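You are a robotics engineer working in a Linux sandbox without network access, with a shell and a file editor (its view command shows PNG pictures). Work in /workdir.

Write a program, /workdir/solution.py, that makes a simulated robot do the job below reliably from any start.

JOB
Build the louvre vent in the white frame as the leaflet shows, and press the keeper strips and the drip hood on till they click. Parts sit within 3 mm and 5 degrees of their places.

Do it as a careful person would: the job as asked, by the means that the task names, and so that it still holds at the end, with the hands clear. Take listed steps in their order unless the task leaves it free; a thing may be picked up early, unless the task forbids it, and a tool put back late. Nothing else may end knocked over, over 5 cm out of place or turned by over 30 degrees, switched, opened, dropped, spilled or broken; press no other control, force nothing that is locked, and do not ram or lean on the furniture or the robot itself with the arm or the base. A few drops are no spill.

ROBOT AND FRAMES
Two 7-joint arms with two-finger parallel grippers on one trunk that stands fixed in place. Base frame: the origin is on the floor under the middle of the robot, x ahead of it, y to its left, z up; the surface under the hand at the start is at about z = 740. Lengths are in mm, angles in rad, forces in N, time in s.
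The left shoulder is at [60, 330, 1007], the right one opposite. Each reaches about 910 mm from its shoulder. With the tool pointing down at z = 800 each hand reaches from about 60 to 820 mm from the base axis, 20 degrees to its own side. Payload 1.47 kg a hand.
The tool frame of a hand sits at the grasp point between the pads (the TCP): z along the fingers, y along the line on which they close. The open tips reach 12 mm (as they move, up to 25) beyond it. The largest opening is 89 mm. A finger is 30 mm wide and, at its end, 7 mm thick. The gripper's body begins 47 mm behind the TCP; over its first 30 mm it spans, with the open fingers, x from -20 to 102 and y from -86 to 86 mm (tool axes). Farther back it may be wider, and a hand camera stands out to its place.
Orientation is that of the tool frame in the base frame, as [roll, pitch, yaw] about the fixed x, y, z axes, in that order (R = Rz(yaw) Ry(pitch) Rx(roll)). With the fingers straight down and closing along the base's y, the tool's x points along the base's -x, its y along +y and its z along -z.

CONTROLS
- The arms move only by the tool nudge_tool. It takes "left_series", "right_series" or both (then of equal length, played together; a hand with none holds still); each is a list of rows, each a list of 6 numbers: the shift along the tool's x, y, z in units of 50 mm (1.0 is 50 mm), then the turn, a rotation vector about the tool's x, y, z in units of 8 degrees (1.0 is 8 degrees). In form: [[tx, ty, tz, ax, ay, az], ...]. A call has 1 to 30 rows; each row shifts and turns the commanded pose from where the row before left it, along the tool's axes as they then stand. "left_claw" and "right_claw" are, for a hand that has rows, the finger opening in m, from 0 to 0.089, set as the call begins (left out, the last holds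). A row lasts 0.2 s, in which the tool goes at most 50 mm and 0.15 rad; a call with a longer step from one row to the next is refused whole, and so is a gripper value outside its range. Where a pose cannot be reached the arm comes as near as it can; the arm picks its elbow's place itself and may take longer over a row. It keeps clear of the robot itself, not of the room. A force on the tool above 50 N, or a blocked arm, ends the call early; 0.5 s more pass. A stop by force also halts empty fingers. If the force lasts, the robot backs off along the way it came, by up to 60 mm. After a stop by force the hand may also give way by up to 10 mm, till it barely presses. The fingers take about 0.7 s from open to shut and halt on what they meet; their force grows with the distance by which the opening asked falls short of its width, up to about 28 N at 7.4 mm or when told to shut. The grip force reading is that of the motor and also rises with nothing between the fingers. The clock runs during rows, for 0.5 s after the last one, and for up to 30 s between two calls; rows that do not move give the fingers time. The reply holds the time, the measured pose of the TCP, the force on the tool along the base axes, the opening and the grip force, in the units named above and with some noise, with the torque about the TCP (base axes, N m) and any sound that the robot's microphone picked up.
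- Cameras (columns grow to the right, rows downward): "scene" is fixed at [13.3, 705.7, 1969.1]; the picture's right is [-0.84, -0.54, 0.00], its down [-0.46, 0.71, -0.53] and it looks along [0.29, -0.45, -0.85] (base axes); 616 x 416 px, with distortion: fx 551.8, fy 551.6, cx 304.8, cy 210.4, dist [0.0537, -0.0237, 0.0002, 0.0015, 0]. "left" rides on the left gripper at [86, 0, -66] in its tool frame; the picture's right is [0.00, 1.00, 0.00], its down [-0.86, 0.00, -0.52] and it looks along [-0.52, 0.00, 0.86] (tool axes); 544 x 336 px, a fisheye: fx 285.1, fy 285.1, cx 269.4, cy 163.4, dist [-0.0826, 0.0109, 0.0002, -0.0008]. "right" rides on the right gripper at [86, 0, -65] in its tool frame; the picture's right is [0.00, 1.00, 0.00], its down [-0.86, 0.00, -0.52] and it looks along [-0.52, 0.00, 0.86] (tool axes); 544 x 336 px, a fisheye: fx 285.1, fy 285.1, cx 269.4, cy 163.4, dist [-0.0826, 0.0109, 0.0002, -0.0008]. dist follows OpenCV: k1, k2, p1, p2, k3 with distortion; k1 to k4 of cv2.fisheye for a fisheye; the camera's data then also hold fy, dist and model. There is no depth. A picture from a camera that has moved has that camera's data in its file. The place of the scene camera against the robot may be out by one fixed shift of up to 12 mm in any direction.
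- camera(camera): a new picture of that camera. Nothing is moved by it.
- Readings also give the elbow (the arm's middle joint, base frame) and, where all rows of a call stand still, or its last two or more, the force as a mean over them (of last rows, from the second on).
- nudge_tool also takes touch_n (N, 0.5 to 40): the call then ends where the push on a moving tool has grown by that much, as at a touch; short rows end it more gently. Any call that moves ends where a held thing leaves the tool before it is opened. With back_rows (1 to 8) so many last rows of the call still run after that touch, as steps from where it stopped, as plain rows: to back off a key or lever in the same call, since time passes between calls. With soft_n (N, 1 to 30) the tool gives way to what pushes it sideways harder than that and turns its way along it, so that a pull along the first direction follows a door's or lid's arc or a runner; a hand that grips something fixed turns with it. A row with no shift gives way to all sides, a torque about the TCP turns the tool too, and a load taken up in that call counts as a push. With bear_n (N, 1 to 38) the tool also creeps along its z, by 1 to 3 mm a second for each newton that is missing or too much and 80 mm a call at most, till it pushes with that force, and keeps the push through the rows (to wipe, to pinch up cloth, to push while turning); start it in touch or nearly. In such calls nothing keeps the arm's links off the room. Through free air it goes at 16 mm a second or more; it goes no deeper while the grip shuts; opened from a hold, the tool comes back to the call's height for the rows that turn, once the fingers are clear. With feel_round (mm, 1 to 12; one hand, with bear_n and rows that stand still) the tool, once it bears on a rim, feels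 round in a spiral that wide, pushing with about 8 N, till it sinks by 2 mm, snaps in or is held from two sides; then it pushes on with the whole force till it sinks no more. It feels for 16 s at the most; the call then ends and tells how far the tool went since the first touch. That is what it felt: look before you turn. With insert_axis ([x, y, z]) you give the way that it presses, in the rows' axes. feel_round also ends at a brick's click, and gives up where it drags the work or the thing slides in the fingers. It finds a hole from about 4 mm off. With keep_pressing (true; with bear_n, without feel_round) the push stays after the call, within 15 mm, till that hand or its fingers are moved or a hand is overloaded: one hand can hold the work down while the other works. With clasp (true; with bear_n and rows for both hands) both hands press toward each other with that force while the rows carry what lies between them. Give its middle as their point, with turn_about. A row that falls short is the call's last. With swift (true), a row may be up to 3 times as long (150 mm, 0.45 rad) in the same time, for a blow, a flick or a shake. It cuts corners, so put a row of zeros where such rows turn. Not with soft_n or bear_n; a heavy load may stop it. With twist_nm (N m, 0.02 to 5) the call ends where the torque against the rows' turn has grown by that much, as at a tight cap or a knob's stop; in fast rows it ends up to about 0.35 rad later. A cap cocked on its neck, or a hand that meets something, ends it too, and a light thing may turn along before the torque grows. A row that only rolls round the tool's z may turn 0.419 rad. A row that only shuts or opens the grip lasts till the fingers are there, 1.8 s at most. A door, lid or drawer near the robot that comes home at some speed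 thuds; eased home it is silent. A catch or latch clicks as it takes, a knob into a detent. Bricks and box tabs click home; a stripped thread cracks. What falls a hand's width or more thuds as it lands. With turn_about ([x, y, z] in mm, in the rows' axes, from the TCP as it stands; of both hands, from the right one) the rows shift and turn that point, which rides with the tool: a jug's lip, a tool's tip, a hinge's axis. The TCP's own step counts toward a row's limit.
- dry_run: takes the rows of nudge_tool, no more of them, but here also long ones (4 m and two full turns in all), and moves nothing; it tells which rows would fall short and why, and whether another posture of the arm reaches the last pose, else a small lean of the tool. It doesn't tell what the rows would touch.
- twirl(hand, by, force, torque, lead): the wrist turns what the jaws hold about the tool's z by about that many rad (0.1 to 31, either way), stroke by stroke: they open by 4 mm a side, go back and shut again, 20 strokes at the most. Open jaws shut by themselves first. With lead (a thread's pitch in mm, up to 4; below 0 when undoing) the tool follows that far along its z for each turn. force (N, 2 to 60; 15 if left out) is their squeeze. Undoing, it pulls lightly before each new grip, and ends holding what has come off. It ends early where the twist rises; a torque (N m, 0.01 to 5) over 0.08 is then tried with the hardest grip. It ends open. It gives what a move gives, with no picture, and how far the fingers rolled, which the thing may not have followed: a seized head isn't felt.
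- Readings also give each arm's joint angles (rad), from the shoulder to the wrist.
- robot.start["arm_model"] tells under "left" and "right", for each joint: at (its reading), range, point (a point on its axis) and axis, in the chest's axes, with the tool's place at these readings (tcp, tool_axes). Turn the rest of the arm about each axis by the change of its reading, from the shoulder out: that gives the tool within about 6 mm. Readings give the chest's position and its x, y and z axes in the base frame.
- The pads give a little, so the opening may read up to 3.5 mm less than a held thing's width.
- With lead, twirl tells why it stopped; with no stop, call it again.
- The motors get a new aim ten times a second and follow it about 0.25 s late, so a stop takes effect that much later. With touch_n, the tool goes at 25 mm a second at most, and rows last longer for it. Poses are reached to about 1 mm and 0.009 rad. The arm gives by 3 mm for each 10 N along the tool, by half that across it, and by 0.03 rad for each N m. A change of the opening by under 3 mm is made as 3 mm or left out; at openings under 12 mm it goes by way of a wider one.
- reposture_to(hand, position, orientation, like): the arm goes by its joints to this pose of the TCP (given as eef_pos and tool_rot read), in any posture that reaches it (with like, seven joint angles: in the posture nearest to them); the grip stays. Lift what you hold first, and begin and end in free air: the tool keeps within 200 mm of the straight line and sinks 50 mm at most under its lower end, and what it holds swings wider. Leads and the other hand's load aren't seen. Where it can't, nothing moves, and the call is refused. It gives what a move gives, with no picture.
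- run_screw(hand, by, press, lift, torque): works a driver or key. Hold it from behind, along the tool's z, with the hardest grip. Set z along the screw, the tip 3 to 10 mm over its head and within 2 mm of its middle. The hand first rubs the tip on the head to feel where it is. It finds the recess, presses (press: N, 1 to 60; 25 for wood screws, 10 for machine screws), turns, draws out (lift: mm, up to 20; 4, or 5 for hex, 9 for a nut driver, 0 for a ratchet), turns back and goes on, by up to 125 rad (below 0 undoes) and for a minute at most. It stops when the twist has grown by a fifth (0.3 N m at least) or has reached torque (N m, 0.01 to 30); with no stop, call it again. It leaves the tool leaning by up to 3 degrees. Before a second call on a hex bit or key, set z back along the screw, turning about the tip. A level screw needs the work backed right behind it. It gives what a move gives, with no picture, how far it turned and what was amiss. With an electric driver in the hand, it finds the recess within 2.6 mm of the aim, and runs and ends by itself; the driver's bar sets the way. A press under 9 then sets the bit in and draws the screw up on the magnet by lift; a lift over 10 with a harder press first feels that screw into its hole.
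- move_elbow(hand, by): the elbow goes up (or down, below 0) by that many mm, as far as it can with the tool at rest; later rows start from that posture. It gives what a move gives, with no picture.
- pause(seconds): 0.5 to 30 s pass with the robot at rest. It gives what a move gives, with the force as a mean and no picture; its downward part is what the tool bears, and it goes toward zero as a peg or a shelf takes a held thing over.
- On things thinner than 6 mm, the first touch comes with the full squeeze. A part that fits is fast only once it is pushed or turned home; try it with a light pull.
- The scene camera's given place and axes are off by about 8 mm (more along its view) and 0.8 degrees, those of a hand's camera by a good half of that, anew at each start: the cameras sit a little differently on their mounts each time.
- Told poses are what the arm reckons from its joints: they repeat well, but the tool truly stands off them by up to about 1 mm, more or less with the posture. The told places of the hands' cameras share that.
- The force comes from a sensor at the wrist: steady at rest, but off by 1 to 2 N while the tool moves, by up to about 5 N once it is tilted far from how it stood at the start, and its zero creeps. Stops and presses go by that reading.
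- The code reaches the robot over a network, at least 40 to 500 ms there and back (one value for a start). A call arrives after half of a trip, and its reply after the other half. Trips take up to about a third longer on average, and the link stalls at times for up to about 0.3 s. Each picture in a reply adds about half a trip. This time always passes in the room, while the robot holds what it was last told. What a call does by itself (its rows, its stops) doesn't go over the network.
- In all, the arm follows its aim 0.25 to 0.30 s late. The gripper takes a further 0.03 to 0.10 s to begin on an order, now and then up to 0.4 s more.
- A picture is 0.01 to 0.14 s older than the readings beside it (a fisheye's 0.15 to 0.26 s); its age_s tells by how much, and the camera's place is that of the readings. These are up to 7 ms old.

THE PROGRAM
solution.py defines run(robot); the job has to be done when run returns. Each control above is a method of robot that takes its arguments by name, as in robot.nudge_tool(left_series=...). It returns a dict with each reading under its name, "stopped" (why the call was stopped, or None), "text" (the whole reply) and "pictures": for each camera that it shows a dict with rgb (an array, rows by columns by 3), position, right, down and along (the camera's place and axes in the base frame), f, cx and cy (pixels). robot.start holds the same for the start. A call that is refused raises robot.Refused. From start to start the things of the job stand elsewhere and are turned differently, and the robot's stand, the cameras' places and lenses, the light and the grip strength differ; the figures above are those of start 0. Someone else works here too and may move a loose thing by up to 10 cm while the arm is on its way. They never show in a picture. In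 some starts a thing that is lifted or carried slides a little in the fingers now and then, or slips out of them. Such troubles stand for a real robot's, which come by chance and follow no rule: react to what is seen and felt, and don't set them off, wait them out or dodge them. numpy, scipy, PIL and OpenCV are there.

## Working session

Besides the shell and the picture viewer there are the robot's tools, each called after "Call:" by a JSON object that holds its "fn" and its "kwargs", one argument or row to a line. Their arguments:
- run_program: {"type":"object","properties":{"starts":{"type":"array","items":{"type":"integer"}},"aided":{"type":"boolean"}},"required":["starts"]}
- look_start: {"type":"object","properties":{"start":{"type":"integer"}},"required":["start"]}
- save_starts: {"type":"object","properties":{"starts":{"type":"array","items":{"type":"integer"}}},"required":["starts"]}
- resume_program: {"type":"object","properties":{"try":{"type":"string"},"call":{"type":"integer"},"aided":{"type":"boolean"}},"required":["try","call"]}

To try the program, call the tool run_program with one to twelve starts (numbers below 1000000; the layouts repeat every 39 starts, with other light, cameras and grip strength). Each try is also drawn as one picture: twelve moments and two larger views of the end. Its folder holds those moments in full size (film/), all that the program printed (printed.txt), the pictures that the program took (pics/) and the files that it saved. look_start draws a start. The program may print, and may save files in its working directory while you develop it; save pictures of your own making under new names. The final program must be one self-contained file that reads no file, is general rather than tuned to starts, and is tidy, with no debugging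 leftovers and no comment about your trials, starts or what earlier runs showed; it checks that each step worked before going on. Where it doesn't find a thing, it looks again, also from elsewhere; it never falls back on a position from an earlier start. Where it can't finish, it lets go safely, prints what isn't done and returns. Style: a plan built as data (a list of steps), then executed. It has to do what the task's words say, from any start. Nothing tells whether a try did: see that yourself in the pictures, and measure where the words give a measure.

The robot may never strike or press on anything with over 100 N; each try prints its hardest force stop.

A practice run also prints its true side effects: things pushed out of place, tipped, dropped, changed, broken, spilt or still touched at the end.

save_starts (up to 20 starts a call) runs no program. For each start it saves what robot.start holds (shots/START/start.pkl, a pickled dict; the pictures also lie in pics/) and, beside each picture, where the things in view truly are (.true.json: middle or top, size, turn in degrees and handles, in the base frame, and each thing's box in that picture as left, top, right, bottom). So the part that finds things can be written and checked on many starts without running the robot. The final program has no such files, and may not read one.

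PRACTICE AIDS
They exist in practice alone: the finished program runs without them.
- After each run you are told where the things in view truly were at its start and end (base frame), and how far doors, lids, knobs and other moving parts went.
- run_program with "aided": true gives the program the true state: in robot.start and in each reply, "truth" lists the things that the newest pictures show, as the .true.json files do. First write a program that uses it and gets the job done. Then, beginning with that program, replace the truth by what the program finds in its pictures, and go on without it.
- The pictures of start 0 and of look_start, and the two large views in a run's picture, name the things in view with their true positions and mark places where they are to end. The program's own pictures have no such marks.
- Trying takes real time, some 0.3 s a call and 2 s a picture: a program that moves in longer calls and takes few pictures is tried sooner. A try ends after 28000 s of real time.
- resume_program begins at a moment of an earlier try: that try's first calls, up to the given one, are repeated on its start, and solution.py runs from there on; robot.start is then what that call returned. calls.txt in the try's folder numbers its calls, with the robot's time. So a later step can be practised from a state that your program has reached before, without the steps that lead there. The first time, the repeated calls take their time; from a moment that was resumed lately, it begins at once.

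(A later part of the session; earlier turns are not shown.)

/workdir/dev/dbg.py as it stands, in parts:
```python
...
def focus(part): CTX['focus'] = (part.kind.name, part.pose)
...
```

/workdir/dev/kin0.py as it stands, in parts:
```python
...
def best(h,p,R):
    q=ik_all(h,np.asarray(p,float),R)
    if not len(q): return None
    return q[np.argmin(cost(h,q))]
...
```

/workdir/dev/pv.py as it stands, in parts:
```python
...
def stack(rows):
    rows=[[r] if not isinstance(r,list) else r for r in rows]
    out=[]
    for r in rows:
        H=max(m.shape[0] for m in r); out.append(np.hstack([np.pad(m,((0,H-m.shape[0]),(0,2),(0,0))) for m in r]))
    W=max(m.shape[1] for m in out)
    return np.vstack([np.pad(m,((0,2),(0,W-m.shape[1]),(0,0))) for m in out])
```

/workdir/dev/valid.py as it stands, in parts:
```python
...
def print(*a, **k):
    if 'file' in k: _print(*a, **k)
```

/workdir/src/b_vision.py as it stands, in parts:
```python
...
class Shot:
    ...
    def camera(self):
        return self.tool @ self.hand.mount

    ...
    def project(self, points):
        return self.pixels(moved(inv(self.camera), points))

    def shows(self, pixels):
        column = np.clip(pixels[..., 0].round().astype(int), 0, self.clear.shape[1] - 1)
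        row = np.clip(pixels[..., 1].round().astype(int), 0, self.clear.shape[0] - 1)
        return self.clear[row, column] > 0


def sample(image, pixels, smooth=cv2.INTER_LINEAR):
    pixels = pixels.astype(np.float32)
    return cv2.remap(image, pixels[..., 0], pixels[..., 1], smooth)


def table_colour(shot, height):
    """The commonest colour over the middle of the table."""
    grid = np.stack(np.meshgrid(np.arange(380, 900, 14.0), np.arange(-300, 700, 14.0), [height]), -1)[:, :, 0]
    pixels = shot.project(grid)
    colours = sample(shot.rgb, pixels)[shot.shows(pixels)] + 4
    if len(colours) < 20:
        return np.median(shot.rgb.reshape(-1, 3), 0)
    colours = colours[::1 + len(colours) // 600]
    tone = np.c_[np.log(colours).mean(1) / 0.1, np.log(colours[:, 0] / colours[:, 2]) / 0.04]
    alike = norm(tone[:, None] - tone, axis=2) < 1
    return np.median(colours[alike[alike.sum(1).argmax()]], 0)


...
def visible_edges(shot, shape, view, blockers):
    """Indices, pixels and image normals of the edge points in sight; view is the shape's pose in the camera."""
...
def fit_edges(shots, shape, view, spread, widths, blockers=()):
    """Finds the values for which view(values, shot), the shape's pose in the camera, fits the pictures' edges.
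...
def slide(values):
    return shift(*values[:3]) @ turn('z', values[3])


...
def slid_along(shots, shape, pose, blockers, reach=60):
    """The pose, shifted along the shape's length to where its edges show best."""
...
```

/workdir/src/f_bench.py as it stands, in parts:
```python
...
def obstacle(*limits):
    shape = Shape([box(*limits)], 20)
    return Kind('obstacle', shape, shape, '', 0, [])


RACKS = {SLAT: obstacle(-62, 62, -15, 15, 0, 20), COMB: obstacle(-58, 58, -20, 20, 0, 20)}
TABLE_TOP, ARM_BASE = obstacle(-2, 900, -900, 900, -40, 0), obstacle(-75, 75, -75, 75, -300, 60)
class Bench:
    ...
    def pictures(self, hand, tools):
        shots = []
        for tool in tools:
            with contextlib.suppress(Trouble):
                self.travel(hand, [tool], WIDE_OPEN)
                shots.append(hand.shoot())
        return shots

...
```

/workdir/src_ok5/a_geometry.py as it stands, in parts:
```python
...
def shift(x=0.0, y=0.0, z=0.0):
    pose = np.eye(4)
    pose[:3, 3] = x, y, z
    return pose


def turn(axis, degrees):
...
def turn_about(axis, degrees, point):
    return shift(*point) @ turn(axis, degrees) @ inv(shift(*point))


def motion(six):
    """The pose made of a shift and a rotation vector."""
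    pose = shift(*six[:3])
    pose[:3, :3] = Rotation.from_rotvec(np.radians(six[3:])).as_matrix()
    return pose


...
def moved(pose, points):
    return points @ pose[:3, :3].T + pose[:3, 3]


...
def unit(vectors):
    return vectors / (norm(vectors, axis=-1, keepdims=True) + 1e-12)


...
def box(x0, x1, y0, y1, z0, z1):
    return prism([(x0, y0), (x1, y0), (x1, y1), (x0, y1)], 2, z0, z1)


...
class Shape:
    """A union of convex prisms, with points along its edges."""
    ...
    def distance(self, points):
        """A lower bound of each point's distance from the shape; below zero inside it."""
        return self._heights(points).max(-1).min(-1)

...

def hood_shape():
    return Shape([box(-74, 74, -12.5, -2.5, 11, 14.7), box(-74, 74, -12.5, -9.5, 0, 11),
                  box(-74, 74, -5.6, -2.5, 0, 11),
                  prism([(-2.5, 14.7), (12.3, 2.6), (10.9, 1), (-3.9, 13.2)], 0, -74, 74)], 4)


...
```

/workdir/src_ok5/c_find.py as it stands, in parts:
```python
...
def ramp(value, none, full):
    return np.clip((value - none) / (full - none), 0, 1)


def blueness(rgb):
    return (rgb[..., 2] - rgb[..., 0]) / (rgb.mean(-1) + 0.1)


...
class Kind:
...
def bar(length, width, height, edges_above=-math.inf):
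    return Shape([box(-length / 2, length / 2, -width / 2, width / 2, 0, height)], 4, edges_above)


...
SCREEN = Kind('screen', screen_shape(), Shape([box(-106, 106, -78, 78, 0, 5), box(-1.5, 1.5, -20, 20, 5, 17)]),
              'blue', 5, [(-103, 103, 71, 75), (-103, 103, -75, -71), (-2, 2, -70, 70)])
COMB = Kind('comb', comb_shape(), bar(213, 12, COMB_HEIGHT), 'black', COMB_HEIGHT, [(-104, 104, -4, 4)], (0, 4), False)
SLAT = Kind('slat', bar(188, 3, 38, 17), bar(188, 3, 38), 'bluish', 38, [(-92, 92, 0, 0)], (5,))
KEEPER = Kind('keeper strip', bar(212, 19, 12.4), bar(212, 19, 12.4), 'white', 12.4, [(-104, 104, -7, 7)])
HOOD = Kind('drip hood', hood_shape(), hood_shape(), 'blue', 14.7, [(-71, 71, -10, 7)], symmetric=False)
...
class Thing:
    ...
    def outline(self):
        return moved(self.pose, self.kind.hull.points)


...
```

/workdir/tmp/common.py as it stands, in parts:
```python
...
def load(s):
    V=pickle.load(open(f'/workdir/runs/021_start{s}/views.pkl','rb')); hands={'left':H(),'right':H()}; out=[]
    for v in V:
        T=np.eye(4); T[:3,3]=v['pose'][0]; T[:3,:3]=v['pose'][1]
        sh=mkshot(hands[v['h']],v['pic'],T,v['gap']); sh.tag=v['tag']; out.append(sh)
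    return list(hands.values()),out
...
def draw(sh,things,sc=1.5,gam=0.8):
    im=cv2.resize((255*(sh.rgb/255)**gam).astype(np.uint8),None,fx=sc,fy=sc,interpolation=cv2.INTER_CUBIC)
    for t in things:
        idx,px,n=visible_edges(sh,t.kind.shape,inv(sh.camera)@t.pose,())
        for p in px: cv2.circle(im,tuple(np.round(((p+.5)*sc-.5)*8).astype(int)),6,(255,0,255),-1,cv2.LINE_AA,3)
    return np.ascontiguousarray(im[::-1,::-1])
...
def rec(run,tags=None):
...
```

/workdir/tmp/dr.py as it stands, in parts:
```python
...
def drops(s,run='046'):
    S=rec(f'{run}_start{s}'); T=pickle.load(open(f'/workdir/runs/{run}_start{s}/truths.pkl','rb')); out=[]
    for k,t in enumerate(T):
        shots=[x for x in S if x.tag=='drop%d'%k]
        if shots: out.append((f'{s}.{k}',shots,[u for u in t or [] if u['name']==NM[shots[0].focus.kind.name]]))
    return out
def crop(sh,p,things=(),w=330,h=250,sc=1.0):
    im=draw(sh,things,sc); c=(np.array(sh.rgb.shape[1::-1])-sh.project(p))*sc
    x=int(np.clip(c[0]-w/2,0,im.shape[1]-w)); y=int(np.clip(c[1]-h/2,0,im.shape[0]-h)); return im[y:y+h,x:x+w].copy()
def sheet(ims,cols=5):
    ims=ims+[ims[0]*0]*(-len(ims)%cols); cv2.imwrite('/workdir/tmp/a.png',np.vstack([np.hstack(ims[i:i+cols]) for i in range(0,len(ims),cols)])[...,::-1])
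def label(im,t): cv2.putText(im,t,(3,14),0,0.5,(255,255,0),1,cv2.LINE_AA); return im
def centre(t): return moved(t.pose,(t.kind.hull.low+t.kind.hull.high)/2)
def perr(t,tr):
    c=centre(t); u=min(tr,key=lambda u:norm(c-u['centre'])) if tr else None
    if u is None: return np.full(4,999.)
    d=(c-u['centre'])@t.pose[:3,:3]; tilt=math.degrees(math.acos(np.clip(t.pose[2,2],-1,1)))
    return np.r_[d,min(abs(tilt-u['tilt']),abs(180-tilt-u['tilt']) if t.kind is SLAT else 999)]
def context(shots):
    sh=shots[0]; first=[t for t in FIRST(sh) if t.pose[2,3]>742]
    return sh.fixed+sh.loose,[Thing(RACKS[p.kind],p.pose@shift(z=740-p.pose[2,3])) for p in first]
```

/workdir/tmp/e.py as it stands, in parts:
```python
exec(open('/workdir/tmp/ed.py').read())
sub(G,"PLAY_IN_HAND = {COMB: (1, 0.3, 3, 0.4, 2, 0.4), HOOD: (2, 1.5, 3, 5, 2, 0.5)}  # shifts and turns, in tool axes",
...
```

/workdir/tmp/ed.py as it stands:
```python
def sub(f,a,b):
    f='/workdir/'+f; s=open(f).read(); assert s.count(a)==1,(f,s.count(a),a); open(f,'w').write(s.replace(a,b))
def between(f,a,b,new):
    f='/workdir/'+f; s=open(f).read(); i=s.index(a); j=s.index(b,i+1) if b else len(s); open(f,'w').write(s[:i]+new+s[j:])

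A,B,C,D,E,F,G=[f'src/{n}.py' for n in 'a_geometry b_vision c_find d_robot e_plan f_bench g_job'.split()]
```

View /workdir/tmp/a.png

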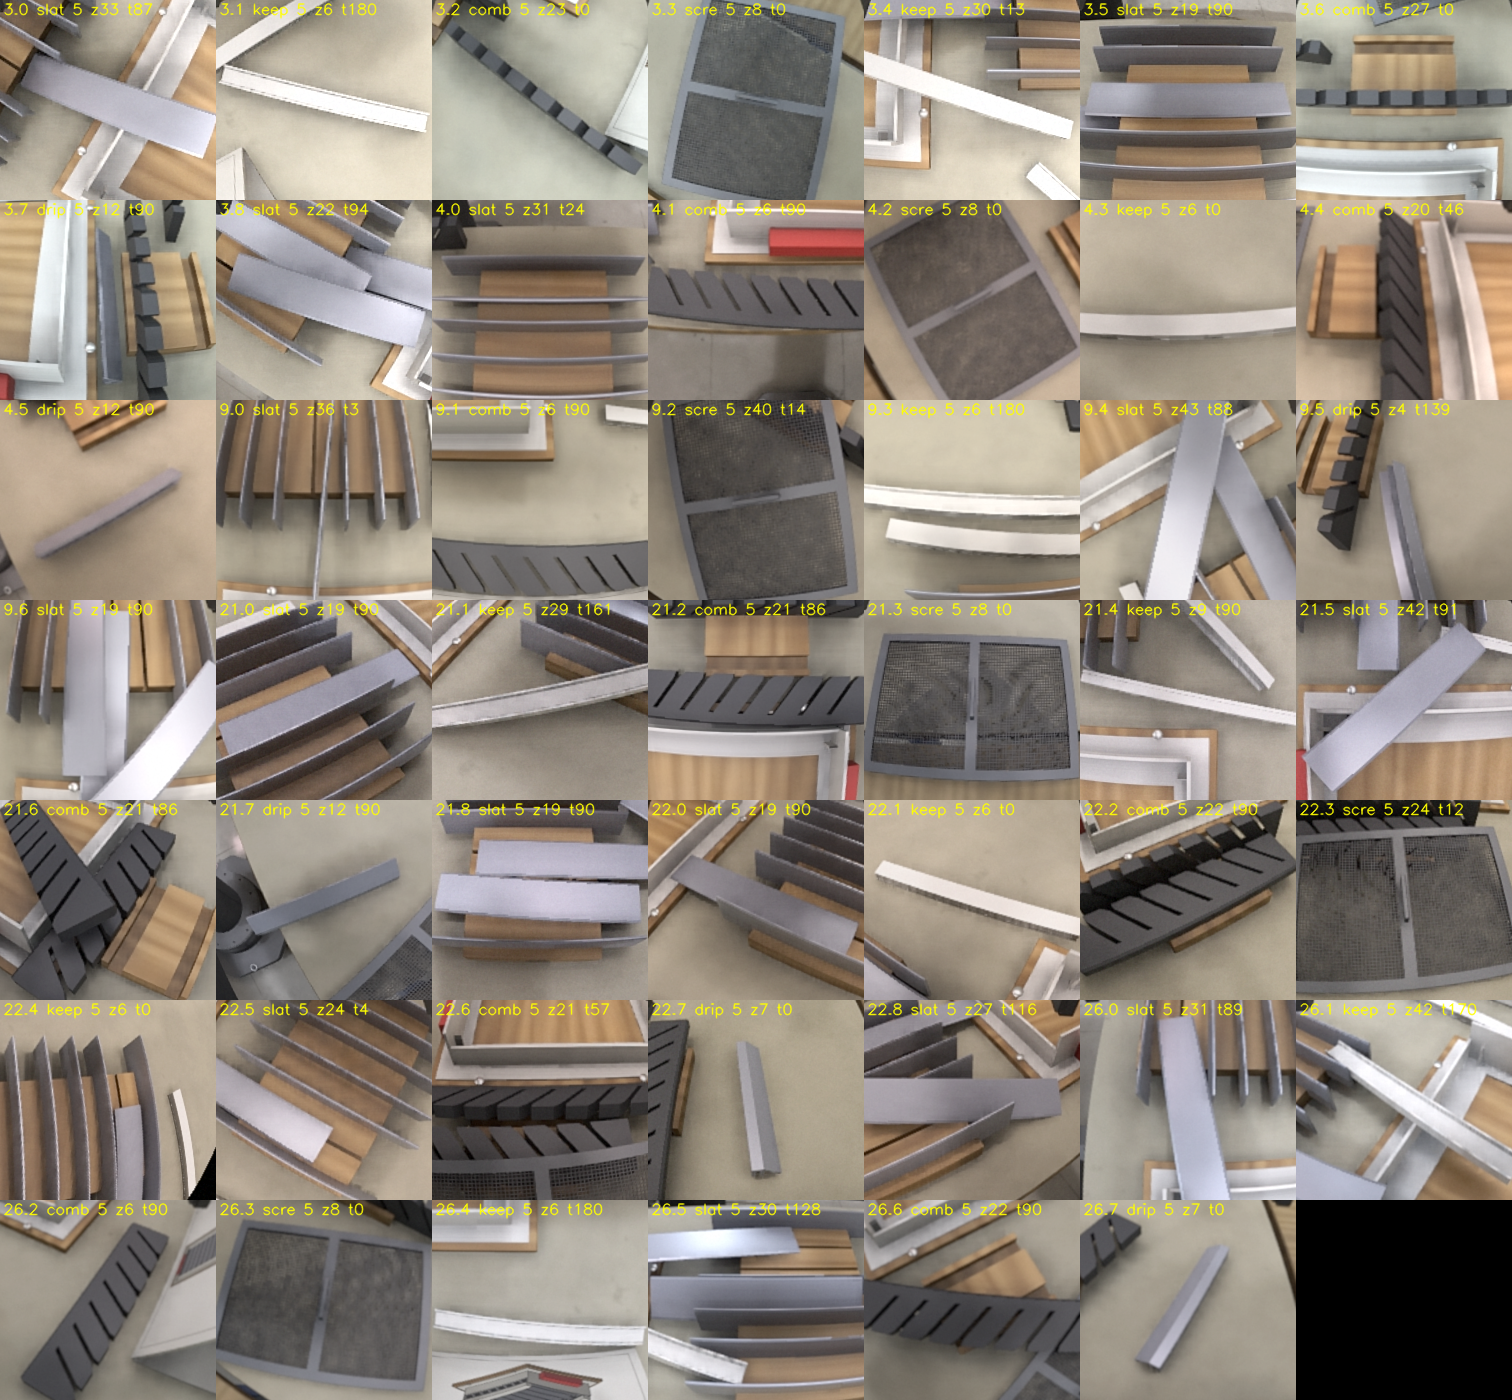

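```bash
cd /workdir; export OMP_NUM_THREADS=1 OPENBLAS_NUM_THREADS=1; cat > src/c_find2.py <<'E'


# ---------------------------------------------------------------- parts that have fallen and may lie any way

def without(shot, things):
    """A copy of the picture in which the edges of these things count as covered."""
    masked = copy.copy(shot)
    masked.clear = shot.clear.copy()
    for thing in things:
        shape = thing.kind.shape
        index = visible_edges(shot, shape, inv(shot.camera) @ thing.pose, ())[0]
        dashes = shape.points[index, None] + shape.tangents[index, None] * [[-0.6], [0.6]] * shape.spacing
        cv2.polylines(masked.clear, list(shot.project(moved(thing.pose, dashes)).round().astype(np.int32)), False, 0, 2)
    return masked


def straight_edges(shot, focal=285):
    """The rays, in the base axes, to both ends of each long straight edge in a picture."""
    rays = np.stack(np.meshgrid(np.arange(-400, 400), np.arange(-240, 240), [focal]), -1)[:, :, 0]
    grey = sample(shot.rgb.mean(-1), shot.pixels(rays)).astype(np.uint8)
    ends = np.insert(cv2.createLineSegmentDetector().detect(grey)[0].reshape(-1, 2, 2), 2, 0, axis=2) + rays[0, 0]
    in_sight = shot.shows(shot.pixels(np.linspace(ends[:, 0], ends[:, 1], 12))).mean(0) > 0.3
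    return ends[in_sight & (norm(ends[:, 0] - ends[:, 1], axis=1) > 40)] @ shot.camera[:3, :3].T


def coolness(shot, pixels, table):
    """From 0 to 1: whether the pixels are bluer than the table, as all parts are."""
    return ramp(blueness(sample(shot.rgb, pixels) / table_colour(shot, table)), 0.02, 0.1)


def line_evidence(shots, ends, table):
    """From 0 to 1: how clearly the pictures show a part's edge along each of the lines, given by their ends."""
    points, total, seen = np.linspace(ends[:, 0], ends[:, 1], 10, axis=1), 0, 10
    for shot in shots:
        pixels = shot.project(points)
        normals = unit(np.gradient(pixels, axis=1))[..., ::-1] * [-1, 1]
        before, after = sample(shot.rgb, pixels - normals), sample(shot.rgb, pixels + normals)
        contrast = np.minimum(10 * norm(after - before, axis=2) / (norm(after + before, axis=2) + 60), 1)
        cool = np.maximum(*[coolness(shot, pixels + side * normals, table) for side in (2, -2)])
        total, seen = total + (contrast * cool * shot.shows(pixels)).sum(1), seen + shot.shows(pixels).sum(1)
    return total / seen


def bulk_evidence(kind, shots, poses, table):
    """From 0 to 1, for each pose: how far the kind's bulk has a part's colour in the pictures."""
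    section = np.array(SECTIONS[kind])
    core = np.array([(x, *corner) for x in np.linspace(-0.8, 0.8, 5) * kind.hull.high[0]
                     for corner in 0.65 * section + 0.35 * section.mean(0)])
    points, total, seen = np.array([moved(pose, core) for pose in poses]), 0, 1e-6
    for shot in shots:
        pixels = shot.project(points)
        total, seen = total + (coolness(shot, pixels, table) * shot.shows(pixels)).sum(1), seen + shot.shows(pixels).sum(1)
    return total / seen


def strange_lines(shots, length, area, table):
    """Yields the ends of the clearest edges over the area, of up to this length, from pairs of pictures."""
    lines, rays = [np.zeros((0, 2, 3))], {shot: straight_edges(shot) for shot in shots}
    for a, b in itertools.permutations(shots, 2):
        planes, eye = unit(np.cross(rays[b][:, 0], rays[b][:, 1])), a.camera[:3, 3]
        ends = eye + rays[a][:, :, None] * (planes @ (b.camera[:3, 3] - eye) / (rays[a] @ planes.T))[..., None]
        lines.append(ends.swapaxes(1, 2).reshape(-1, 2, 3))
    lines, limits = np.vstack(lines), np.r_[area, table - 3, table + 100]
    spans = lines[:, 1] - lines[:, 0]
    lines = lines[((lines > limits[::2]) & (lines < limits[1::2])).all((1, 2)) & (abs(unit(spans)[:, 2]) < 0.55)
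                  & (norm(spans, axis=1) > 50) & (norm(spans, axis=1) < length + 8)][:30000]
    if len(lines):
        lines = lines[np.argsort(-line_evidence(shots, lines, table) * norm(lines[:, 1] - lines[:, 0], axis=1) ** 0.3)]
    while len(lines):
        yield lines[0]
        lines = lines[norm(np.cross(lines - lines[0, 0], unit(lines[0, 1] - lines[0, 0])), axis=2).max(1) > 4]


def poses_along(kind, shots, line, table):
    """Yields scores and poses at which one long edge of the kind lies on the line and the others show best."""
    along, half = unit(line[1] - line[0]), norm(line[1] - line[0]) / 2
    axes = shift(*line.mean(0)) @ turn('z', np.degrees(np.arctan2(along[1], along[0]))) \
        @ turn('y', -np.degrees(np.arcsin(along[2])))
    rolls = np.linspace(-30, 30, 121) if kind is SCREEN else np.arange(0, 360, 3.0)
    edges = np.array([[(-half, *corner), (half, *corner)] for corner in SECTIONS[kind]])
    for corner, flip in itertools.product(SECTIONS[kind], (0, 180) if kind is HOOD else (0,)):
        poses = [axes @ turn('x', roll) @ turn('z', flip) @ inv(shift(0, *corner)) for roll in rolls]
        lines = np.array([moved(pose, edges) for pose in poses])
        scores = line_evidence(shots, lines.reshape(-1, 2, 3), table).reshape(len(rolls), -1).mean(1)
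        scores *= bulk_evidence(kind, shots, poses, table) * (lines[..., 2].min((1, 2)) > table - 4)
        yield scores.max(), poses[scores.argmax()]


def fit_freely(shots, kind, pose, blockers, widths):
    """Refines the pose of a part in all ways; gives it and the fit."""
    middle = shift(*(kind.hull.low + kind.hull.high) / 2)
    fit = fit_edges(shots, kind.hull if kind is SLAT else kind.shape, lambda values, shot: inv(shot.camera) @ pose @ middle @ motion(values) @ inv(middle),
                    (10, 10, 10, 15, 5, 5), widths, blockers)
    return pose @ middle @ motion(fit.values) @ inv(middle), fit


def search_fallen(kind, shots, area, table, others, racks):
    """The likeliest part of a kind, lying any way."""
    shots = [without(shot, others) for shot in shots]
    blockers = others + racks
    def refined(pose):
        shape = kind.hull if kind is SLAT else kind.shape
        pose = fit_freely(shots, kind, pose, blockers, (3, 1.5))[0]
        pose, fit = fit_freely(shots, kind, slid_along(shots, shape, pose, blockers, 80), blockers, (2, 1, 0.7))
        thing = Thing(kind, pose, fit.count * (fit.support - 0.4) * bulk_evidence(kind, shots, [pose], table)[0])
        thing.fit = fit
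        points = thing.outline()
        if points[:, 2].min() < table - 2.5 or any((other.distance(points) < -1.5).mean() > 0.03 for other in others):
            thing.merit = -1
        return thing
    lines = itertools.islice(strange_lines(shots, 2 * kind.hull.high[0], area, table), 20)
    seeds = sorted([seed for line in lines for seed in poses_along(kind, shots, line, table)], key=lambda seed: -seed[0])
    DBG.update(seeds=seeds)
    found = sorted([refined(pose) for _, pose in seeds[:12]], key=lambda thing: -thing.merit)
    middle = (kind.hull.low + kind.hull.high) / 2
    found += [refined(thing.pose @ turn_about('x', roll, middle) @ turn('z', flip)) for thing in found[:3]
              for roll in ROLLS[kind] for flip in ((0,) if kind.symmetric else (0, 180))]
    return sorted(found, key=lambda thing: -thing.merit)

ROLLS = {SCREEN: (), SLAT: (), COMB: (0, 180), KEEPER: (90, 180, 270), HOOD: (0, 90, 180, 270)}
SECTIONS = {SCREEN: [(-78, 5), (78, 5), (-68, 5), (68, 5)], COMB: [(-6, 0), (6, 0), (-6, 46.9), (6, 46.9)], SLAT: [(1.5, 0), (1.5, 38)],
            KEEPER: [(-9.5, 0), (9.5, 0), (-9.5, 12.4), (9.5, 12.4)], HOOD: [(-12.5, 0), (-12.5, 14.7), (-2.5, 14.7), (12.3, 2.6)]}
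DBG = {}
E
python3 - <<'E'
exec(open('/workdir/tmp/ed.py').read())
sub(B,"def table_colour(shot, height):","@functools.lru_cache(64)\ndef table_colour(shot, height):")
sub(A,"def hood_shape():","""def keeper_shape():
    return Shape([box(-106, 106, -9.5, 9.5, 3.3, 12.4), *[box(-106, 106, s * 6.7, s * 9.5, 0, 3.3) for s in (1, -1)]], 4)


def hood_shape():""")
sub(C,"KEEPER = Kind('keeper strip', bar(212, 19, 12.4), bar","KEEPER = Kind('keeper strip', keeper_shape(), bar")
sub(F,"obstacle(-62, 62, -15, 15, 0, 20), COMB: obstacle(-58, 58, -20, 20, 0, 20)","obstacle(-62, 62, -15, 15, 0, 17.5), COMB: obstacle(-58, 58, -20, 20, 0, 16)")
E
cat > tmp/q.py <<'E'
exec(open('tmp/dr.py').read())
ims=[]
for s in map(int,sys.argv[1:]):
    first=[x for x in rec(f'046_start{s}',['look_over'])][0].loose; FIRST=lambda sh:first; extra=[]
    for name,shots,tr in drops(s):
        k=shots[0].focus.kind; others,racks=context(shots); t=time.time(); others=others+extra
        tr=[u for u in tr if all(norm(centre(o)-u['centre'])>5 for o in others)]
        x,y=shots[0].focus.pose[:2,3]
        R=search_fallen(k,shots,(x-230,x+230,y-230,y+230),740,others,racks); seeds=DBG['seeds']
        E=np.array([perr(Thing(k,p),tr) for _,p in seeds]); ok=np.flatnonzero((norm(E[:,1:3],axis=1)<6)&(abs(E[:,0])<90))
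        b=R[0]; e=perr(b,tr); good=norm(e[:3])<4 and e[3]<12
        alt=[r for r in R if norm(centre(r)-centre(b))>6]; 
        print('OK ' if good else 'BAD',name,k.name[:6],'%.1fs'%(time.time()-t),'tilt',[u['tilt'] for u in tr],'rank',ok[:3],'err',e.round(1),'merit %.0f sup %.2f n %d'%(b.merit,b.fit.support,b.fit.count),'alt %.0f %.2f'%(alt[0].merit,alt[0].fit.support) if alt else '',flush=True)
        if good: extra.append(b)
        pickle.dump((b.pose,good),open(f'tmp/fall_{name}.pkl','wb'))
E
(python3 tmp/q.py 3 4 9 > tmp/o1 2>&1 & python3 tmp/q.py 21 22 26 > tmp/o2 2>&1; wait); cat tmp/o1 tmp/o2
```

```text
OK  3.0 slat 2.4s tilt [87] rank [0 1 2] err [-0.  -0.4  0.3  1.3] merit 215 sup 0.74 n 628 
OK  3.1 keeper 5.3s tilt [180] rank [0 1 2] err [-0.3 -0.2  0.   1.1] merit 818 sup 0.91 n 1650 alt 568 0.76
OK  3.2 comb 5.0s tilt [0] rank [0 1] err [0.1 0.4 0.8 0.1] merit 404 sup 0.79 n 1447 alt 279 0.73
OK  3.3 screen 5.5s tilt [0] rank [0 1 2] err [-0.4 -0.1  0.4  0.4] merit 808 sup 0.89 n 2422 alt 493 0.70
OK  3.4 keeper 4.7s tilt [13] rank [0 1 2] err [ 0.1  0.  -0.4  0.8] merit 346 sup 0.90 n 735 alt -1 1.00
OK  3.5 slat 2.4s tilt [90] rank [0 1 2] err [-0.2 -0.4  0.4  0.7] merit 287 sup 0.86 n 624 
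OK  3.6 comb 5.8s tilt [0] rank [10 11 12] err [0.2 0.2 1.  0.2] merit 323 sup 0.76 n 1132 alt 174 0.66
OK  3.7 drip h 7.8s tilt [90] rank [0 1 2] err [ 0.1 -0.3  0.2  4. ] merit 328 sup 0.83 n 791 alt 129 0.59
OK  3.8 slat 2.3s tilt [94] rank [0 1 2] err [ 0.5  0.5 -0.1  5.8] merit 230 sup 0.76 n 707 alt -1 0.51
OK  4.0 slat 2.0s tilt [24] rank [ 2  3 11] err [-0.2 -0.3  0.3  2.9] merit 278 sup 0.86 n 659 alt 103 0.60
OK  4.1 comb 7.7s tilt [90] rank [0 1 2] err [-0.5  0.2 -0.5  0.8] merit 752 sup 0.87 n 1646 alt 346 0.62
OK  4.2 screen 4.8s tilt [0] rank [0 1 2] err [-0.2 -0.3  0.   0.1] merit 589 sup 0.82 n 2421 alt -1 0.21
OK  4.3 keeper 5.5s tilt [0] rank [0 1 4] err [-0.1  0.2 -1.4  1. ] merit 445 sup 0.95 n 819 alt 342 0.62
BAD 4.4 comb 4.2s tilt [46] rank [] err [210.8 233.4 -33.9 127.1] merit -16 sup 0.30 n 194 alt -19 0.29
BAD 4.5 drip h 8.0s tilt [90] rank [0 1 2] err [-0.3  0.7 -1.4 62.9] merit 35 sup 0.47 n 540 alt -1 0.33
OK  9.0 slat 2.2s tilt [3] rank [4 5 6] err [ 0.2  0.1 -2.2  0.5] merit 157 sup 0.67 n 659 alt 26 0.48
OK  9.1 comb 7.4s tilt [90] rank [2 3 4] err [ 0.2 -0.8  0.4  1.2] merit 656 sup 0.88 n 1400 alt 253 0.56
OK  9.2 screen 5.5s tilt [14] rank [0 1 2] err [-0.4  0.3 -0.3  0.1] merit 639 sup 0.84 n 2282 alt 410 0.67
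OK  9.3 keeper 5.5s tilt [180] rank [0 1 6] err [-0.4  0.4 -0.3  1.7] merit 706 sup 0.83 n 1678 alt 533 0.73
OK  9.4 slat 2.1s tilt [90, 88] rank [0 1 2] err [-0.9  2.   0.1  3.7] merit 148 sup 0.63 n 648 alt 113 0.80
BAD 9.5 drip h 6.9s tilt [139] rank [ 9 18 19] err [ 1.2  3.9 -3.9 33.4] merit -1 sup 0.58 n 389 alt -1 0.43
OK  9.6 slat 2.1s tilt [98, 90] rank [2 3 4] err [0.3 2.  0.1 4. ] merit 185 sup 0.73 n 563 alt 112 0.78
OK  21.0 slat 2.3s tilt [90] rank [0 1 3] err [-0.2 -0.8 -2.2  5.6] merit 209 sup 0.79 n 569 alt 163 0.69
OK  21.1 keeper 5.5s tilt [161] rank [0 1 2] err [-0.1 -0.9 -0.5  1.2] merit 744 sup 0.87 n 1632 alt 258 0.57
OK  21.2 comb 6.7s tilt [86] rank [ 8  9 18] err [ 0.1 -0.4 -0.5  1. ] merit 613 sup 0.84 n 1430 alt 212 0.57
OK  21.3 screen 5.7s tilt [0] rank [0 1 2] err [0.3 0.3 0.1 0. ] merit 557 sup 0.88 n 2425 alt 511 0.72
OK  21.4 keeper 5.1s tilt [101, 90] rank [0 1 2] err [-0.1 -0.2  1.8  5.6] merit 396 sup 0.88 n 896 alt -1 0.87
OK  21.5 slat 2.1s tilt [91] rank [0 1 2] err [-0.9  0.1 -0.2  4.9] merit 240 sup 0.81 n 581 alt 144 0.77
OK  21.6 comb 7.4s tilt [96] rank [0 1 2] err [ 0.6 -1.   0.   0.9] merit 655 sup 0.90 n 1311 alt 305 0.62
OK  21.7 drip h 7.9s tilt [90] rank [ 4  8 36] err [ 0.1 -0.4 -0.3  9.6] merit 266 sup 0.68 n 961 alt 94 0.63
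OK  21.8 slat 2.2s tilt [90] rank [0 1 2] err [-0.3 -0.9  0.5  5.4] merit 288 sup 0.76 n 792 alt 149 0.78
OK  22.0 slat 2.3s tilt [90] rank [0 1 2] err [ 0.5  1.3 -0.1  2. ] merit 162 sup 0.70 n 543 
OK  22.1 keeper 5.9s tilt [0] rank [0 1 2] err [ 0.   0.4 -0.5  1.4] merit 437 sup 0.92 n 883 alt 98 0.52
OK  22.2 comb 7.6s tilt [90] rank [0 1 2] err [ 0.2  0.1 -0.4  1.4] merit 554 sup 0.84 n 1351 alt 282 0.61
OK  22.3 screen 5.9s tilt [12] rank [0 1 2] err [-0.4  0.1  0.2  0.1] merit 772 sup 0.84 n 2268 alt 542 0.70
BAD 22.4 keeper 4.2s tilt [0] rank [] err [ 169.4 -747.2  315.5   50.4] merit 114 sup 0.57 n 657 alt 96 0.54
OK  22.5 slat 2.2s tilt [4] rank [4 5 6] err [ 0.  -0.8 -0.2  1.2] merit 206 sup 0.83 n 611 alt 113 0.73
OK  22.6 comb 6.8s tilt [57] rank [ 0  1 24] err [-0.  -0.8  0.6  1. ] merit 576 sup 0.83 n 1389 alt 275 0.64
BAD 22.7 drip h 6.1s tilt [0] rank [0 1 2] err [-11.4  -0.1  -0.6   6. ] merit -0 sup 0.00 n 0 alt -1 0.37
OK  22.8 slat 2.0s tilt [116] rank [0 1 2] err [0.  0.1 1.7 2.5] merit 240 sup 0.74 n 701 alt 136 0.77
OK  26.0 slat 2.3s tilt [89] rank [0 1 2] err [-0.2  0.7 -0.1  0.3] merit 171 sup 0.70 n 568 
OK  26.1 keeper 5.0s tilt [170] rank [0 1 2] err [-0.1 -0.1 -0.9  0.1] merit 509 sup 0.86 n 1417 alt 198 0.59
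OK  26.2 comb 7.9s tilt [90] rank [0 1 4] err [0.  0.2 0.2 1.1] merit 527 sup 0.82 n 1588 alt 248 0.59
OK  26.3 screen 5.4s tilt [0] rank [0 1 2] err [0.  0.1 0.4 0. ] merit 795 sup 0.84 n 2429 alt 464 0.65
OK  26.4 keeper 4.6s tilt [180] rank [4 5 6] err [ 0.2 -1.1  0.4  0.5] merit 625 sup 0.79 n 1644 alt 420 0.67
BAD 26.5 slat 1.9s tilt [128] rank [12 13 14] err [37.1  2.2 74.1 34.1] merit 172 sup 0.71 n 554 alt 170 0.65
OK  26.6 comb 6.8s tilt [90] rank [0 1 4] err [0.3 0.3 0.7 0.1] merit 486 sup 0.76 n 1454 alt 181 0.53
BAD 26.7 drip h 7.2s tilt [0] rank [ 5  8 10] err [ 57.  131.7 164.1  47.1] merit 26 sup 0.44 n 633 alt -1 0.29
```

```bash
cd /workdir; cat > tmp/x.py <<'E'
exec(open('tmp/dr.py').read())
ims=[]
for nm in sys.argv[1:]:
    s=int(nm.split('.')[0])
    for name,shots,tr in drops(s):
        if name!=nm: continue
        k=shots[0].focus.kind; P,good=pickle.load(open(f'tmp/fall_{name}.pkl','rb'))
        c=min(tr,key=lambda u:norm(shots[0].focus.pose[:2,3]-u['centre'][:2])); p=np.array(c['centre'])
        print(name,shots[0].focus.pose[:3,3],[u['centre'] for u in tr],[(t.kind.name,t.pose[:2,3].round()) for t in shots[0].loose if t.kind is k])
        for sh in shots: ims.append(label(crop(sh,p,[Thing(k,P)],w=300,h=220,sc=1.6),name))
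sheet(ims,5)
E
python3 tmp/x.py 4.4 4.5 9.5 21.7 22.7 26.7 22.4
```

```text
4.4 [ 481.32 -126.15  847.21] [[501.0, -108.0, 760.0], [344.0, 107.0, 746.0]] []
4.5 [ 460.43 -229.76  866.36] [[422.0, -259.0, 752.0]] []
9.5 [ 468.96 -324.79  868.83] [[392.0, -279.0, 744.0]] []
21.7 [ 362.69 -278.53  860.74] [[319.0, -298.0, 752.0]] []
22.7 [ 523.07 -160.75  859.87] [[519.0, -159.0, 747.0]] []
26.7 [ 417.13 -374.38  866.11] [[401.0, -397.0, 747.0]] []
22.4 [398.52 485.32 854.09] [[-39.0, 499.0, 6.0], [709.0, 330.0, 746.0]] []
```

View /workdir/tmp/a.png

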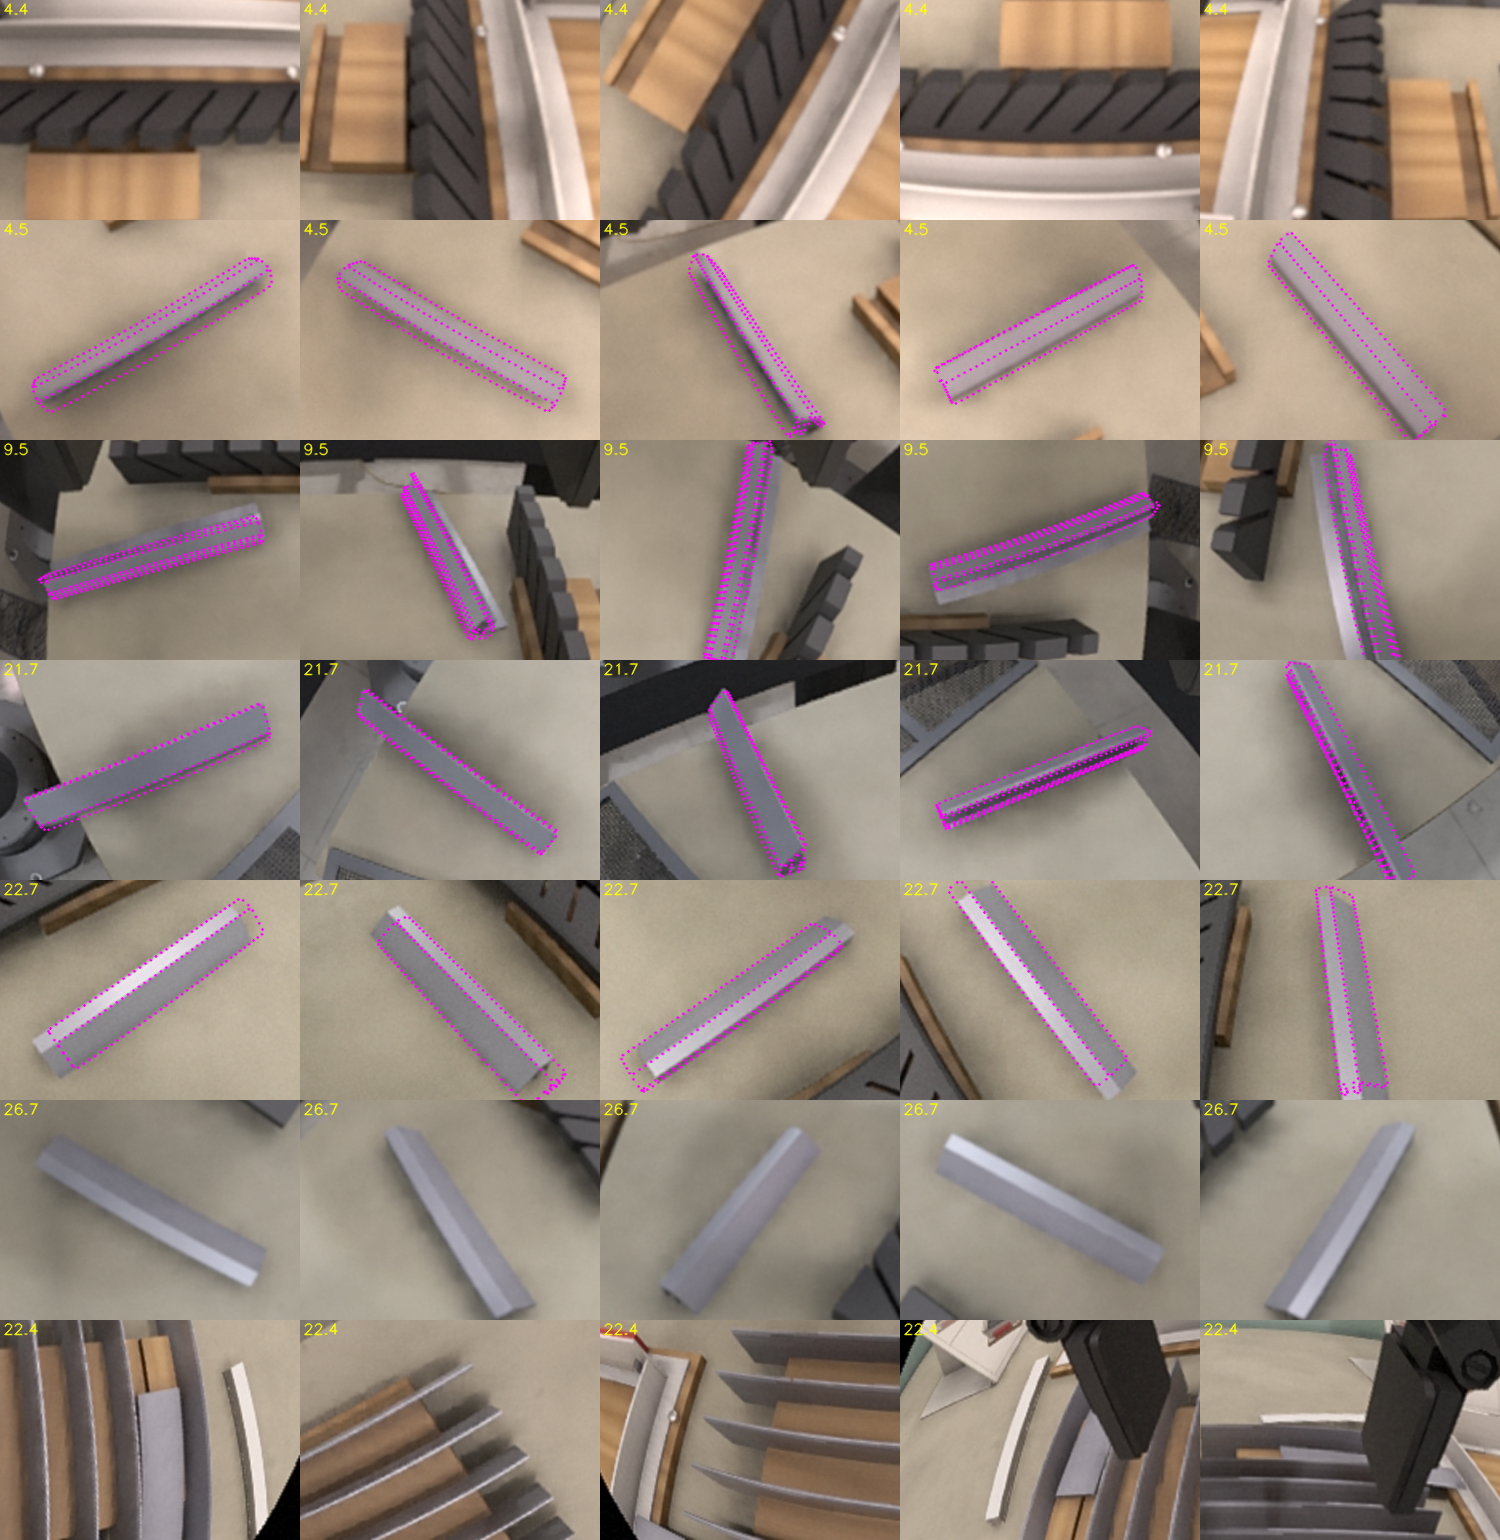

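```bash
cd /workdir; export OMP_NUM_THREADS=1 OPENBLAS_NUM_THREADS=1; cat > tmp/q2.py <<'E'
exec(open('tmp/dr.py').read())
def case(nm):
    global FIRST
    s=int(nm.split('.')[0]); first=[x for x in rec(f'046_start{s}',['look_over'])][0].loose; FIRST=lambda sh:first; extra=[]
    for name,shots,tr in drops(s):
        k=shots[0].focus.kind
        if name==nm:
            others,racks=context(shots); others=others+extra; x,y=shots[0].focus.pose[:2,3]
            return k,shots,(x-230,x+230,y-230,y+230),others,racks,[u for u in tr if all(norm(centre(o)-u['centre'])>5 for o in others)]
        P,good=pickle.load(open(f'tmp/fall_{name}.pkl','rb'))
        if good: extra.append(Thing(k,P))
if __name__=='__main__':
  for nm in sys.argv[1:]:
    k,shots,area,others,racks,tr=case(nm)
    R=search_fallen(k,shots,area,740,others,racks); print(nm,[(o.kind.name[:4],o.pose[:3,3].round().tolist()) for o in others if o.distance(np.array(tr[0]['centre'],float))<60])
    for sc,p in DBG['seeds'][:12]: print('   seed %.2f'%sc,perr(Thing(k,p),tr).round())
    for r in sorted(R,key=lambda r:-r.fit.count*(r.fit.support-.4))[:6]: print('   ',perr(r,tr).round(1),'%.0f %.2f %d'%(r.merit,r.fit.support,r.fit.count),r.outline()[:,2].min().round(1))
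E
python3 tmp/q2.py 22.7 26.7 4.5 9.5 4.4
```

```text
22.7 [('scre', [549.0, -142.0, 756.0])]
   seed 0.65 [-1. -0.  1.  3.]
   seed 0.65 [-0. -0.  1.  0.]
   seed 0.63 [ 0. -0. -0.  3.]
   seed 0.57 [-11.  -0.  -1.   6.]
   seed 0.47 [ 1.  2.  1. 24.]
   seed 0.46 [22. -0.  0.  5.]
   seed 0.44 [  0.  -2.  -3. 129.]
   seed 0.44 [ -0.  -4. -11. 147.]
   seed 0.44 [  0.   0.  -1. 177.]
   seed 0.44 [ -0.  -1.  -3. 126.]
   seed 0.43 [ 11.  -0.   1. 174.]
   seed 0.43 [-1. -1.  7.  5.]
    [ 0.8  4.5 -1.3  2.6] -1 0.63 21 737.2
    [ 1.9  1.3 -4.1  3.8] -1 0.67 18 731.0
    [ -0.7   2.9   3.8 176.4] -1 0.58 24 734.3
    [-0.2 -5.7 -4.8 66.4] -1 0.59 20 722.5
    [ -3.9   1.5   1.6 173.1] -1 0.51 30 730.8
    [ 4.1  0.6 -5.2 36.1] -1 0.44 32 727.9
26.7 [('scre', [462.0, -400.0, 740.0])]
   seed 0.51 [-25. 189. 120. 136.]
   seed 0.51 [-25. 183. 114. 133.]
   seed 0.50 [  25.  177. -138.   50.]
   seed 0.47 [  25.  177. -123.   50.]
   seed 0.45 [ -25. -101.  175.   53.]
   seed 0.45 [2. 1. 2. 6.]
   seed 0.44 [ 25. -64. 192.  99.]
   seed 0.44 [  25. -217.  -41.  165.]
   seed 0.44 [0. 1. 0. 6.]
   seed 0.44 [-25. -43. 212.  73.]
   seed 0.42 [ 1.  2.  2. 10.]
   seed 0.40 [123. 147. 151.  42.]
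    [0.3 0.5 0.3 1.3] -1 0.90 435 739.4
    [0.3 0.5 0.3 1.3] -1 0.90 435 739.4
    [0.3 0.5 0.3 1.3] -1 0.90 435 739.4
    [0.3 0.5 0.3 1.3] -1 0.90 435 739.4
    [-71.7 127.4 179.8  47.6] -1 0.53 820 722.4
    [-1.7  7.4  5.8 36.1] -1 0.52 609 735.7
4.5 [('scre', [452.0, -291.0, 740.0])]
   seed 0.39 [-1. -2. -2.  6.]
   seed 0.39 [-2.  2.  3. 36.]
   seed 0.35 [-1.  3. -0.  3.]
   seed 0.35 [ 1. 13. -2. 12.]
   seed 0.34 [ 1.  3. -0.  0.]
   seed 0.34 [-3.  7.  2. 33.]
   seed 0.32 [ 3. -0. -0. 12.]
   seed 0.31 [ 2.  7. -2.  6.]
   seed 0.31 [-2.  8.  2. 12.]
   seed 0.30 [-1.  8. -4. 72.]
   seed 0.29 [-1. -8. -2. 12.]
   seed 0.28 [30.  2.  4. 18.]
    [ 0.3 -1.5 -1.   9.8] -1 0.62 626 736.8
    [ 0.3 -1.5 -1.   9.8] -1 0.62 627 736.8
    [ 0.3 -1.5 -1.   9.8] -1 0.62 626 736.8
    [-1.9  2.6  1.5 10.8] -1 0.57 708 735.9
    [-2.4  2.6  1.3  9.6] -1 0.55 703 736.6
    [-2.4  2.6  1.3  9.5] -1 0.55 708 736.6
9.5 [('comb', [481.0, -228.0, 744.0]), ('scre', [493.0, -312.0, 772.0])]
   seed 0.52 [-5. 12. -7. 34.]
   seed 0.51 [18. 10. -6. 34.]
   seed 0.50 [17. 13. -9. 31.]
   seed 0.48 [-4. 11. -7. 34.]
   seed 0.48 [31.  9. -6. 34.]
   seed 0.46 [-18.  12.   6.  40.]
   seed 0.46 [23. 10. -8. 22.]
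   seed 0.46 [ -3.  15. -10.  31.]
   seed 0.45 [-3. 11. -6. 37.]
   seed 0.45 [ 3. -0. -1. 23.]
   seed 0.44 [ 24.  21. -13.  31.]
   seed 0.44 [-18.  -8.   6.  94.]
    [-1.3  4.5 -4.4 91.9] -1 0.92 168 721.1
    [ 1.1  3.4 -3.7 33.4] -1 0.59 389 730.7
    [ 0.9  2.8 -3.4 33.4] -1 0.58 390 728.9
    [ 1.2  3.6 -3.8 33.4] -1 0.58 389 731.3
    [ 1.1  3.4 -3.7 33.4] -1 0.58 389 730.7
    [ 1.1  3.3 -3.7 33.4] -1 0.58 389 730.5
4.4 [('fram', [516.0, 35.0, 740.0])]
   seed 0.31 [-54. 157. 195.   7.]
   seed 0.31 [ -54. -157. -195.   95.]
   seed 0.30 [-54. 160. 204.   4.]
   seed 0.30 [ -54. -160. -204.   92.]
   seed 0.30 [  86. -171.  185.   10.]
   seed 0.30 [  86.  171. -185.   98.]
   seed 0.29 [  81. -167.  185.   10.]
   seed 0.29 [  81.  167. -185.   98.]
   seed 0.29 [ -53.   12. -243.   53.]
   seed 0.29 [-53. -12. 243.  35.]
   seed 0.28 [ 81. 215. -83. 128.]
   seed 0.28 [  81. -215.   83.   40.]
    [210.8 233.4 -33.9 127.1] -16 0.30 194 796.8
    [-205.1 -242.8  -21.9  125.5] -19 0.29 198 796.2
    [ 214.  -111.8  210.4    2.1] -24 0.26 172 790.3
    [-199.7  225.4   55.9   43.6] -21 0.27 194 802.1
    [-204.1  205.2  158.5   17.7] -24 0.29 219 783.0
    [-234.4 -197.7 -146.2  110.3] -29 0.24 192 785.8
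```

```bash
cd /workdir; export OMP_NUM_THREADS=1 OPENBLAS_NUM_THREADS=1; cat > tmp/h2.py <<'E'
__name__='x'; exec(open('tmp/q2.py').read())
ims=[]
def zoom(sh,p,things,r=21,sc=7):
    im=draw(sh,things,sc,0.7); c=(np.array(sh.rgb.shape[1::-1])-0.5-sh.project(p))*sc
    return cv2.getRectSubPix(im,(2*r*sc,2*r*sc),tuple(map(float,c)))
H_=[]
for nm in ('3.7','4.5','21.7','9.5','22.7'):
    k,shots,area,others,racks,tr=case(nm); u=tr[0]; mid=(k.hull.low+k.hull.high)/2; R=[]
    for yaw in range(0,360,4):
      for sg in (1,):
        P=shift(*u['centre'])@turn('z',yaw)@turn('x',{90:90,139:-141,0:0}[u['tilt']])@inv(shift(*mid)); P=shift(z=740-moved(P,k.hull.points)[:,2].min())@P
        R.append((line_evidence(shots,moved(P,np.array([[(-74,*c),(74,*c)] for c in SECTIONS[k]])),740).mean(),yaw,P))
    R.sort(key=lambda r:-r[0]); F=[]
    for _,yaw,P in R[:8]:
        f=fit_edges(shots,k.shape,lambda v,s:inv(s.camera)@shift(*P[:3,3])@slide(v)@inv(shift(*P[:3,3]))@P,(5,5,.01,5),(4,2,1,.7)); F.append((f.support,f.count,shift(*P[:3,3])@slide(f.values)@inv(shift(*P[:3,3]))@P))
    su,n,P=max(F,key=lambda f:f[0]); print(nm,u,'%.2f'%su,n,perr(Thing(k,P),tr)); H_.append((shots,P))
    V=sorted([(unit(s.camera[:3,3]-moved(P,np.array([74.*e,0,7])))@P[:3,0]*e,i,e) for i,s in enumerate(shots) for e in (1,-1) if s.shows(s.project(moved(P,np.array([74.*e,0,7]))))],reverse=True)
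    for _,i,e in V[:2]:
        for th in ([],[Thing(k,P)]): ims.append(label(zoom(shots[i],moved(P,np.array([70.*e,0,7])),th),nm))
sheet(ims,4)
E
python3 tmp/h2.py
```

```text
3.7 {'name': 'drip hood', 'centre': [481.0, -148.0, 752.0], 'size': [148.0, 25.0, 15.0], 'yaw': 2.0, 'tilt': 90, 'foot_top_z': [740.0, 765.0]} 0.68 1180 [-0.25  0.4  -0.01  0.  ]
4.5 {'name': 'drip hood', 'centre': [422.0, -259.0, 752.0], 'size': [148.0, 25.0, 15.0], 'yaw': -179.0, 'tilt': 90, 'foot_top_z': [740.0, 765.0]} 0.57 1105 [ 0.33  0.4  -0.16  0.  ]
21.7 {'name': 'drip hood', 'centre': [319.0, -298.0, 752.0], 'size': [148.0, 25.0, 15.0], 'yaw': -6.0, 'tilt': 90, 'foot_top_z': [740.0, 765.0]} 0.81 1054 [ 0.33  0.4  -0.21  0.  ]
9.5 {'name': 'drip hood', 'centre': [392.0, -279.0, 744.0], 'size': [148.0, 25.0, 15.0], 'yaw': -165.0, 'tilt': 139, 'foot_top_z': [730.0, 758.0]} 0.75 1177 [-0.16  0.45 -0.62  2.  ]
22.7 {'name': 'drip hood', 'centre': [519.0, -159.0, 747.0], 'size': [148.0, 25.0, 15.0], 'yaw': -173.0, 'tilt': 0, 'foot_top_z': [740.0, 755.0]} 0.97 774 [-0.54 -0.12  0.35  0.  ]
```

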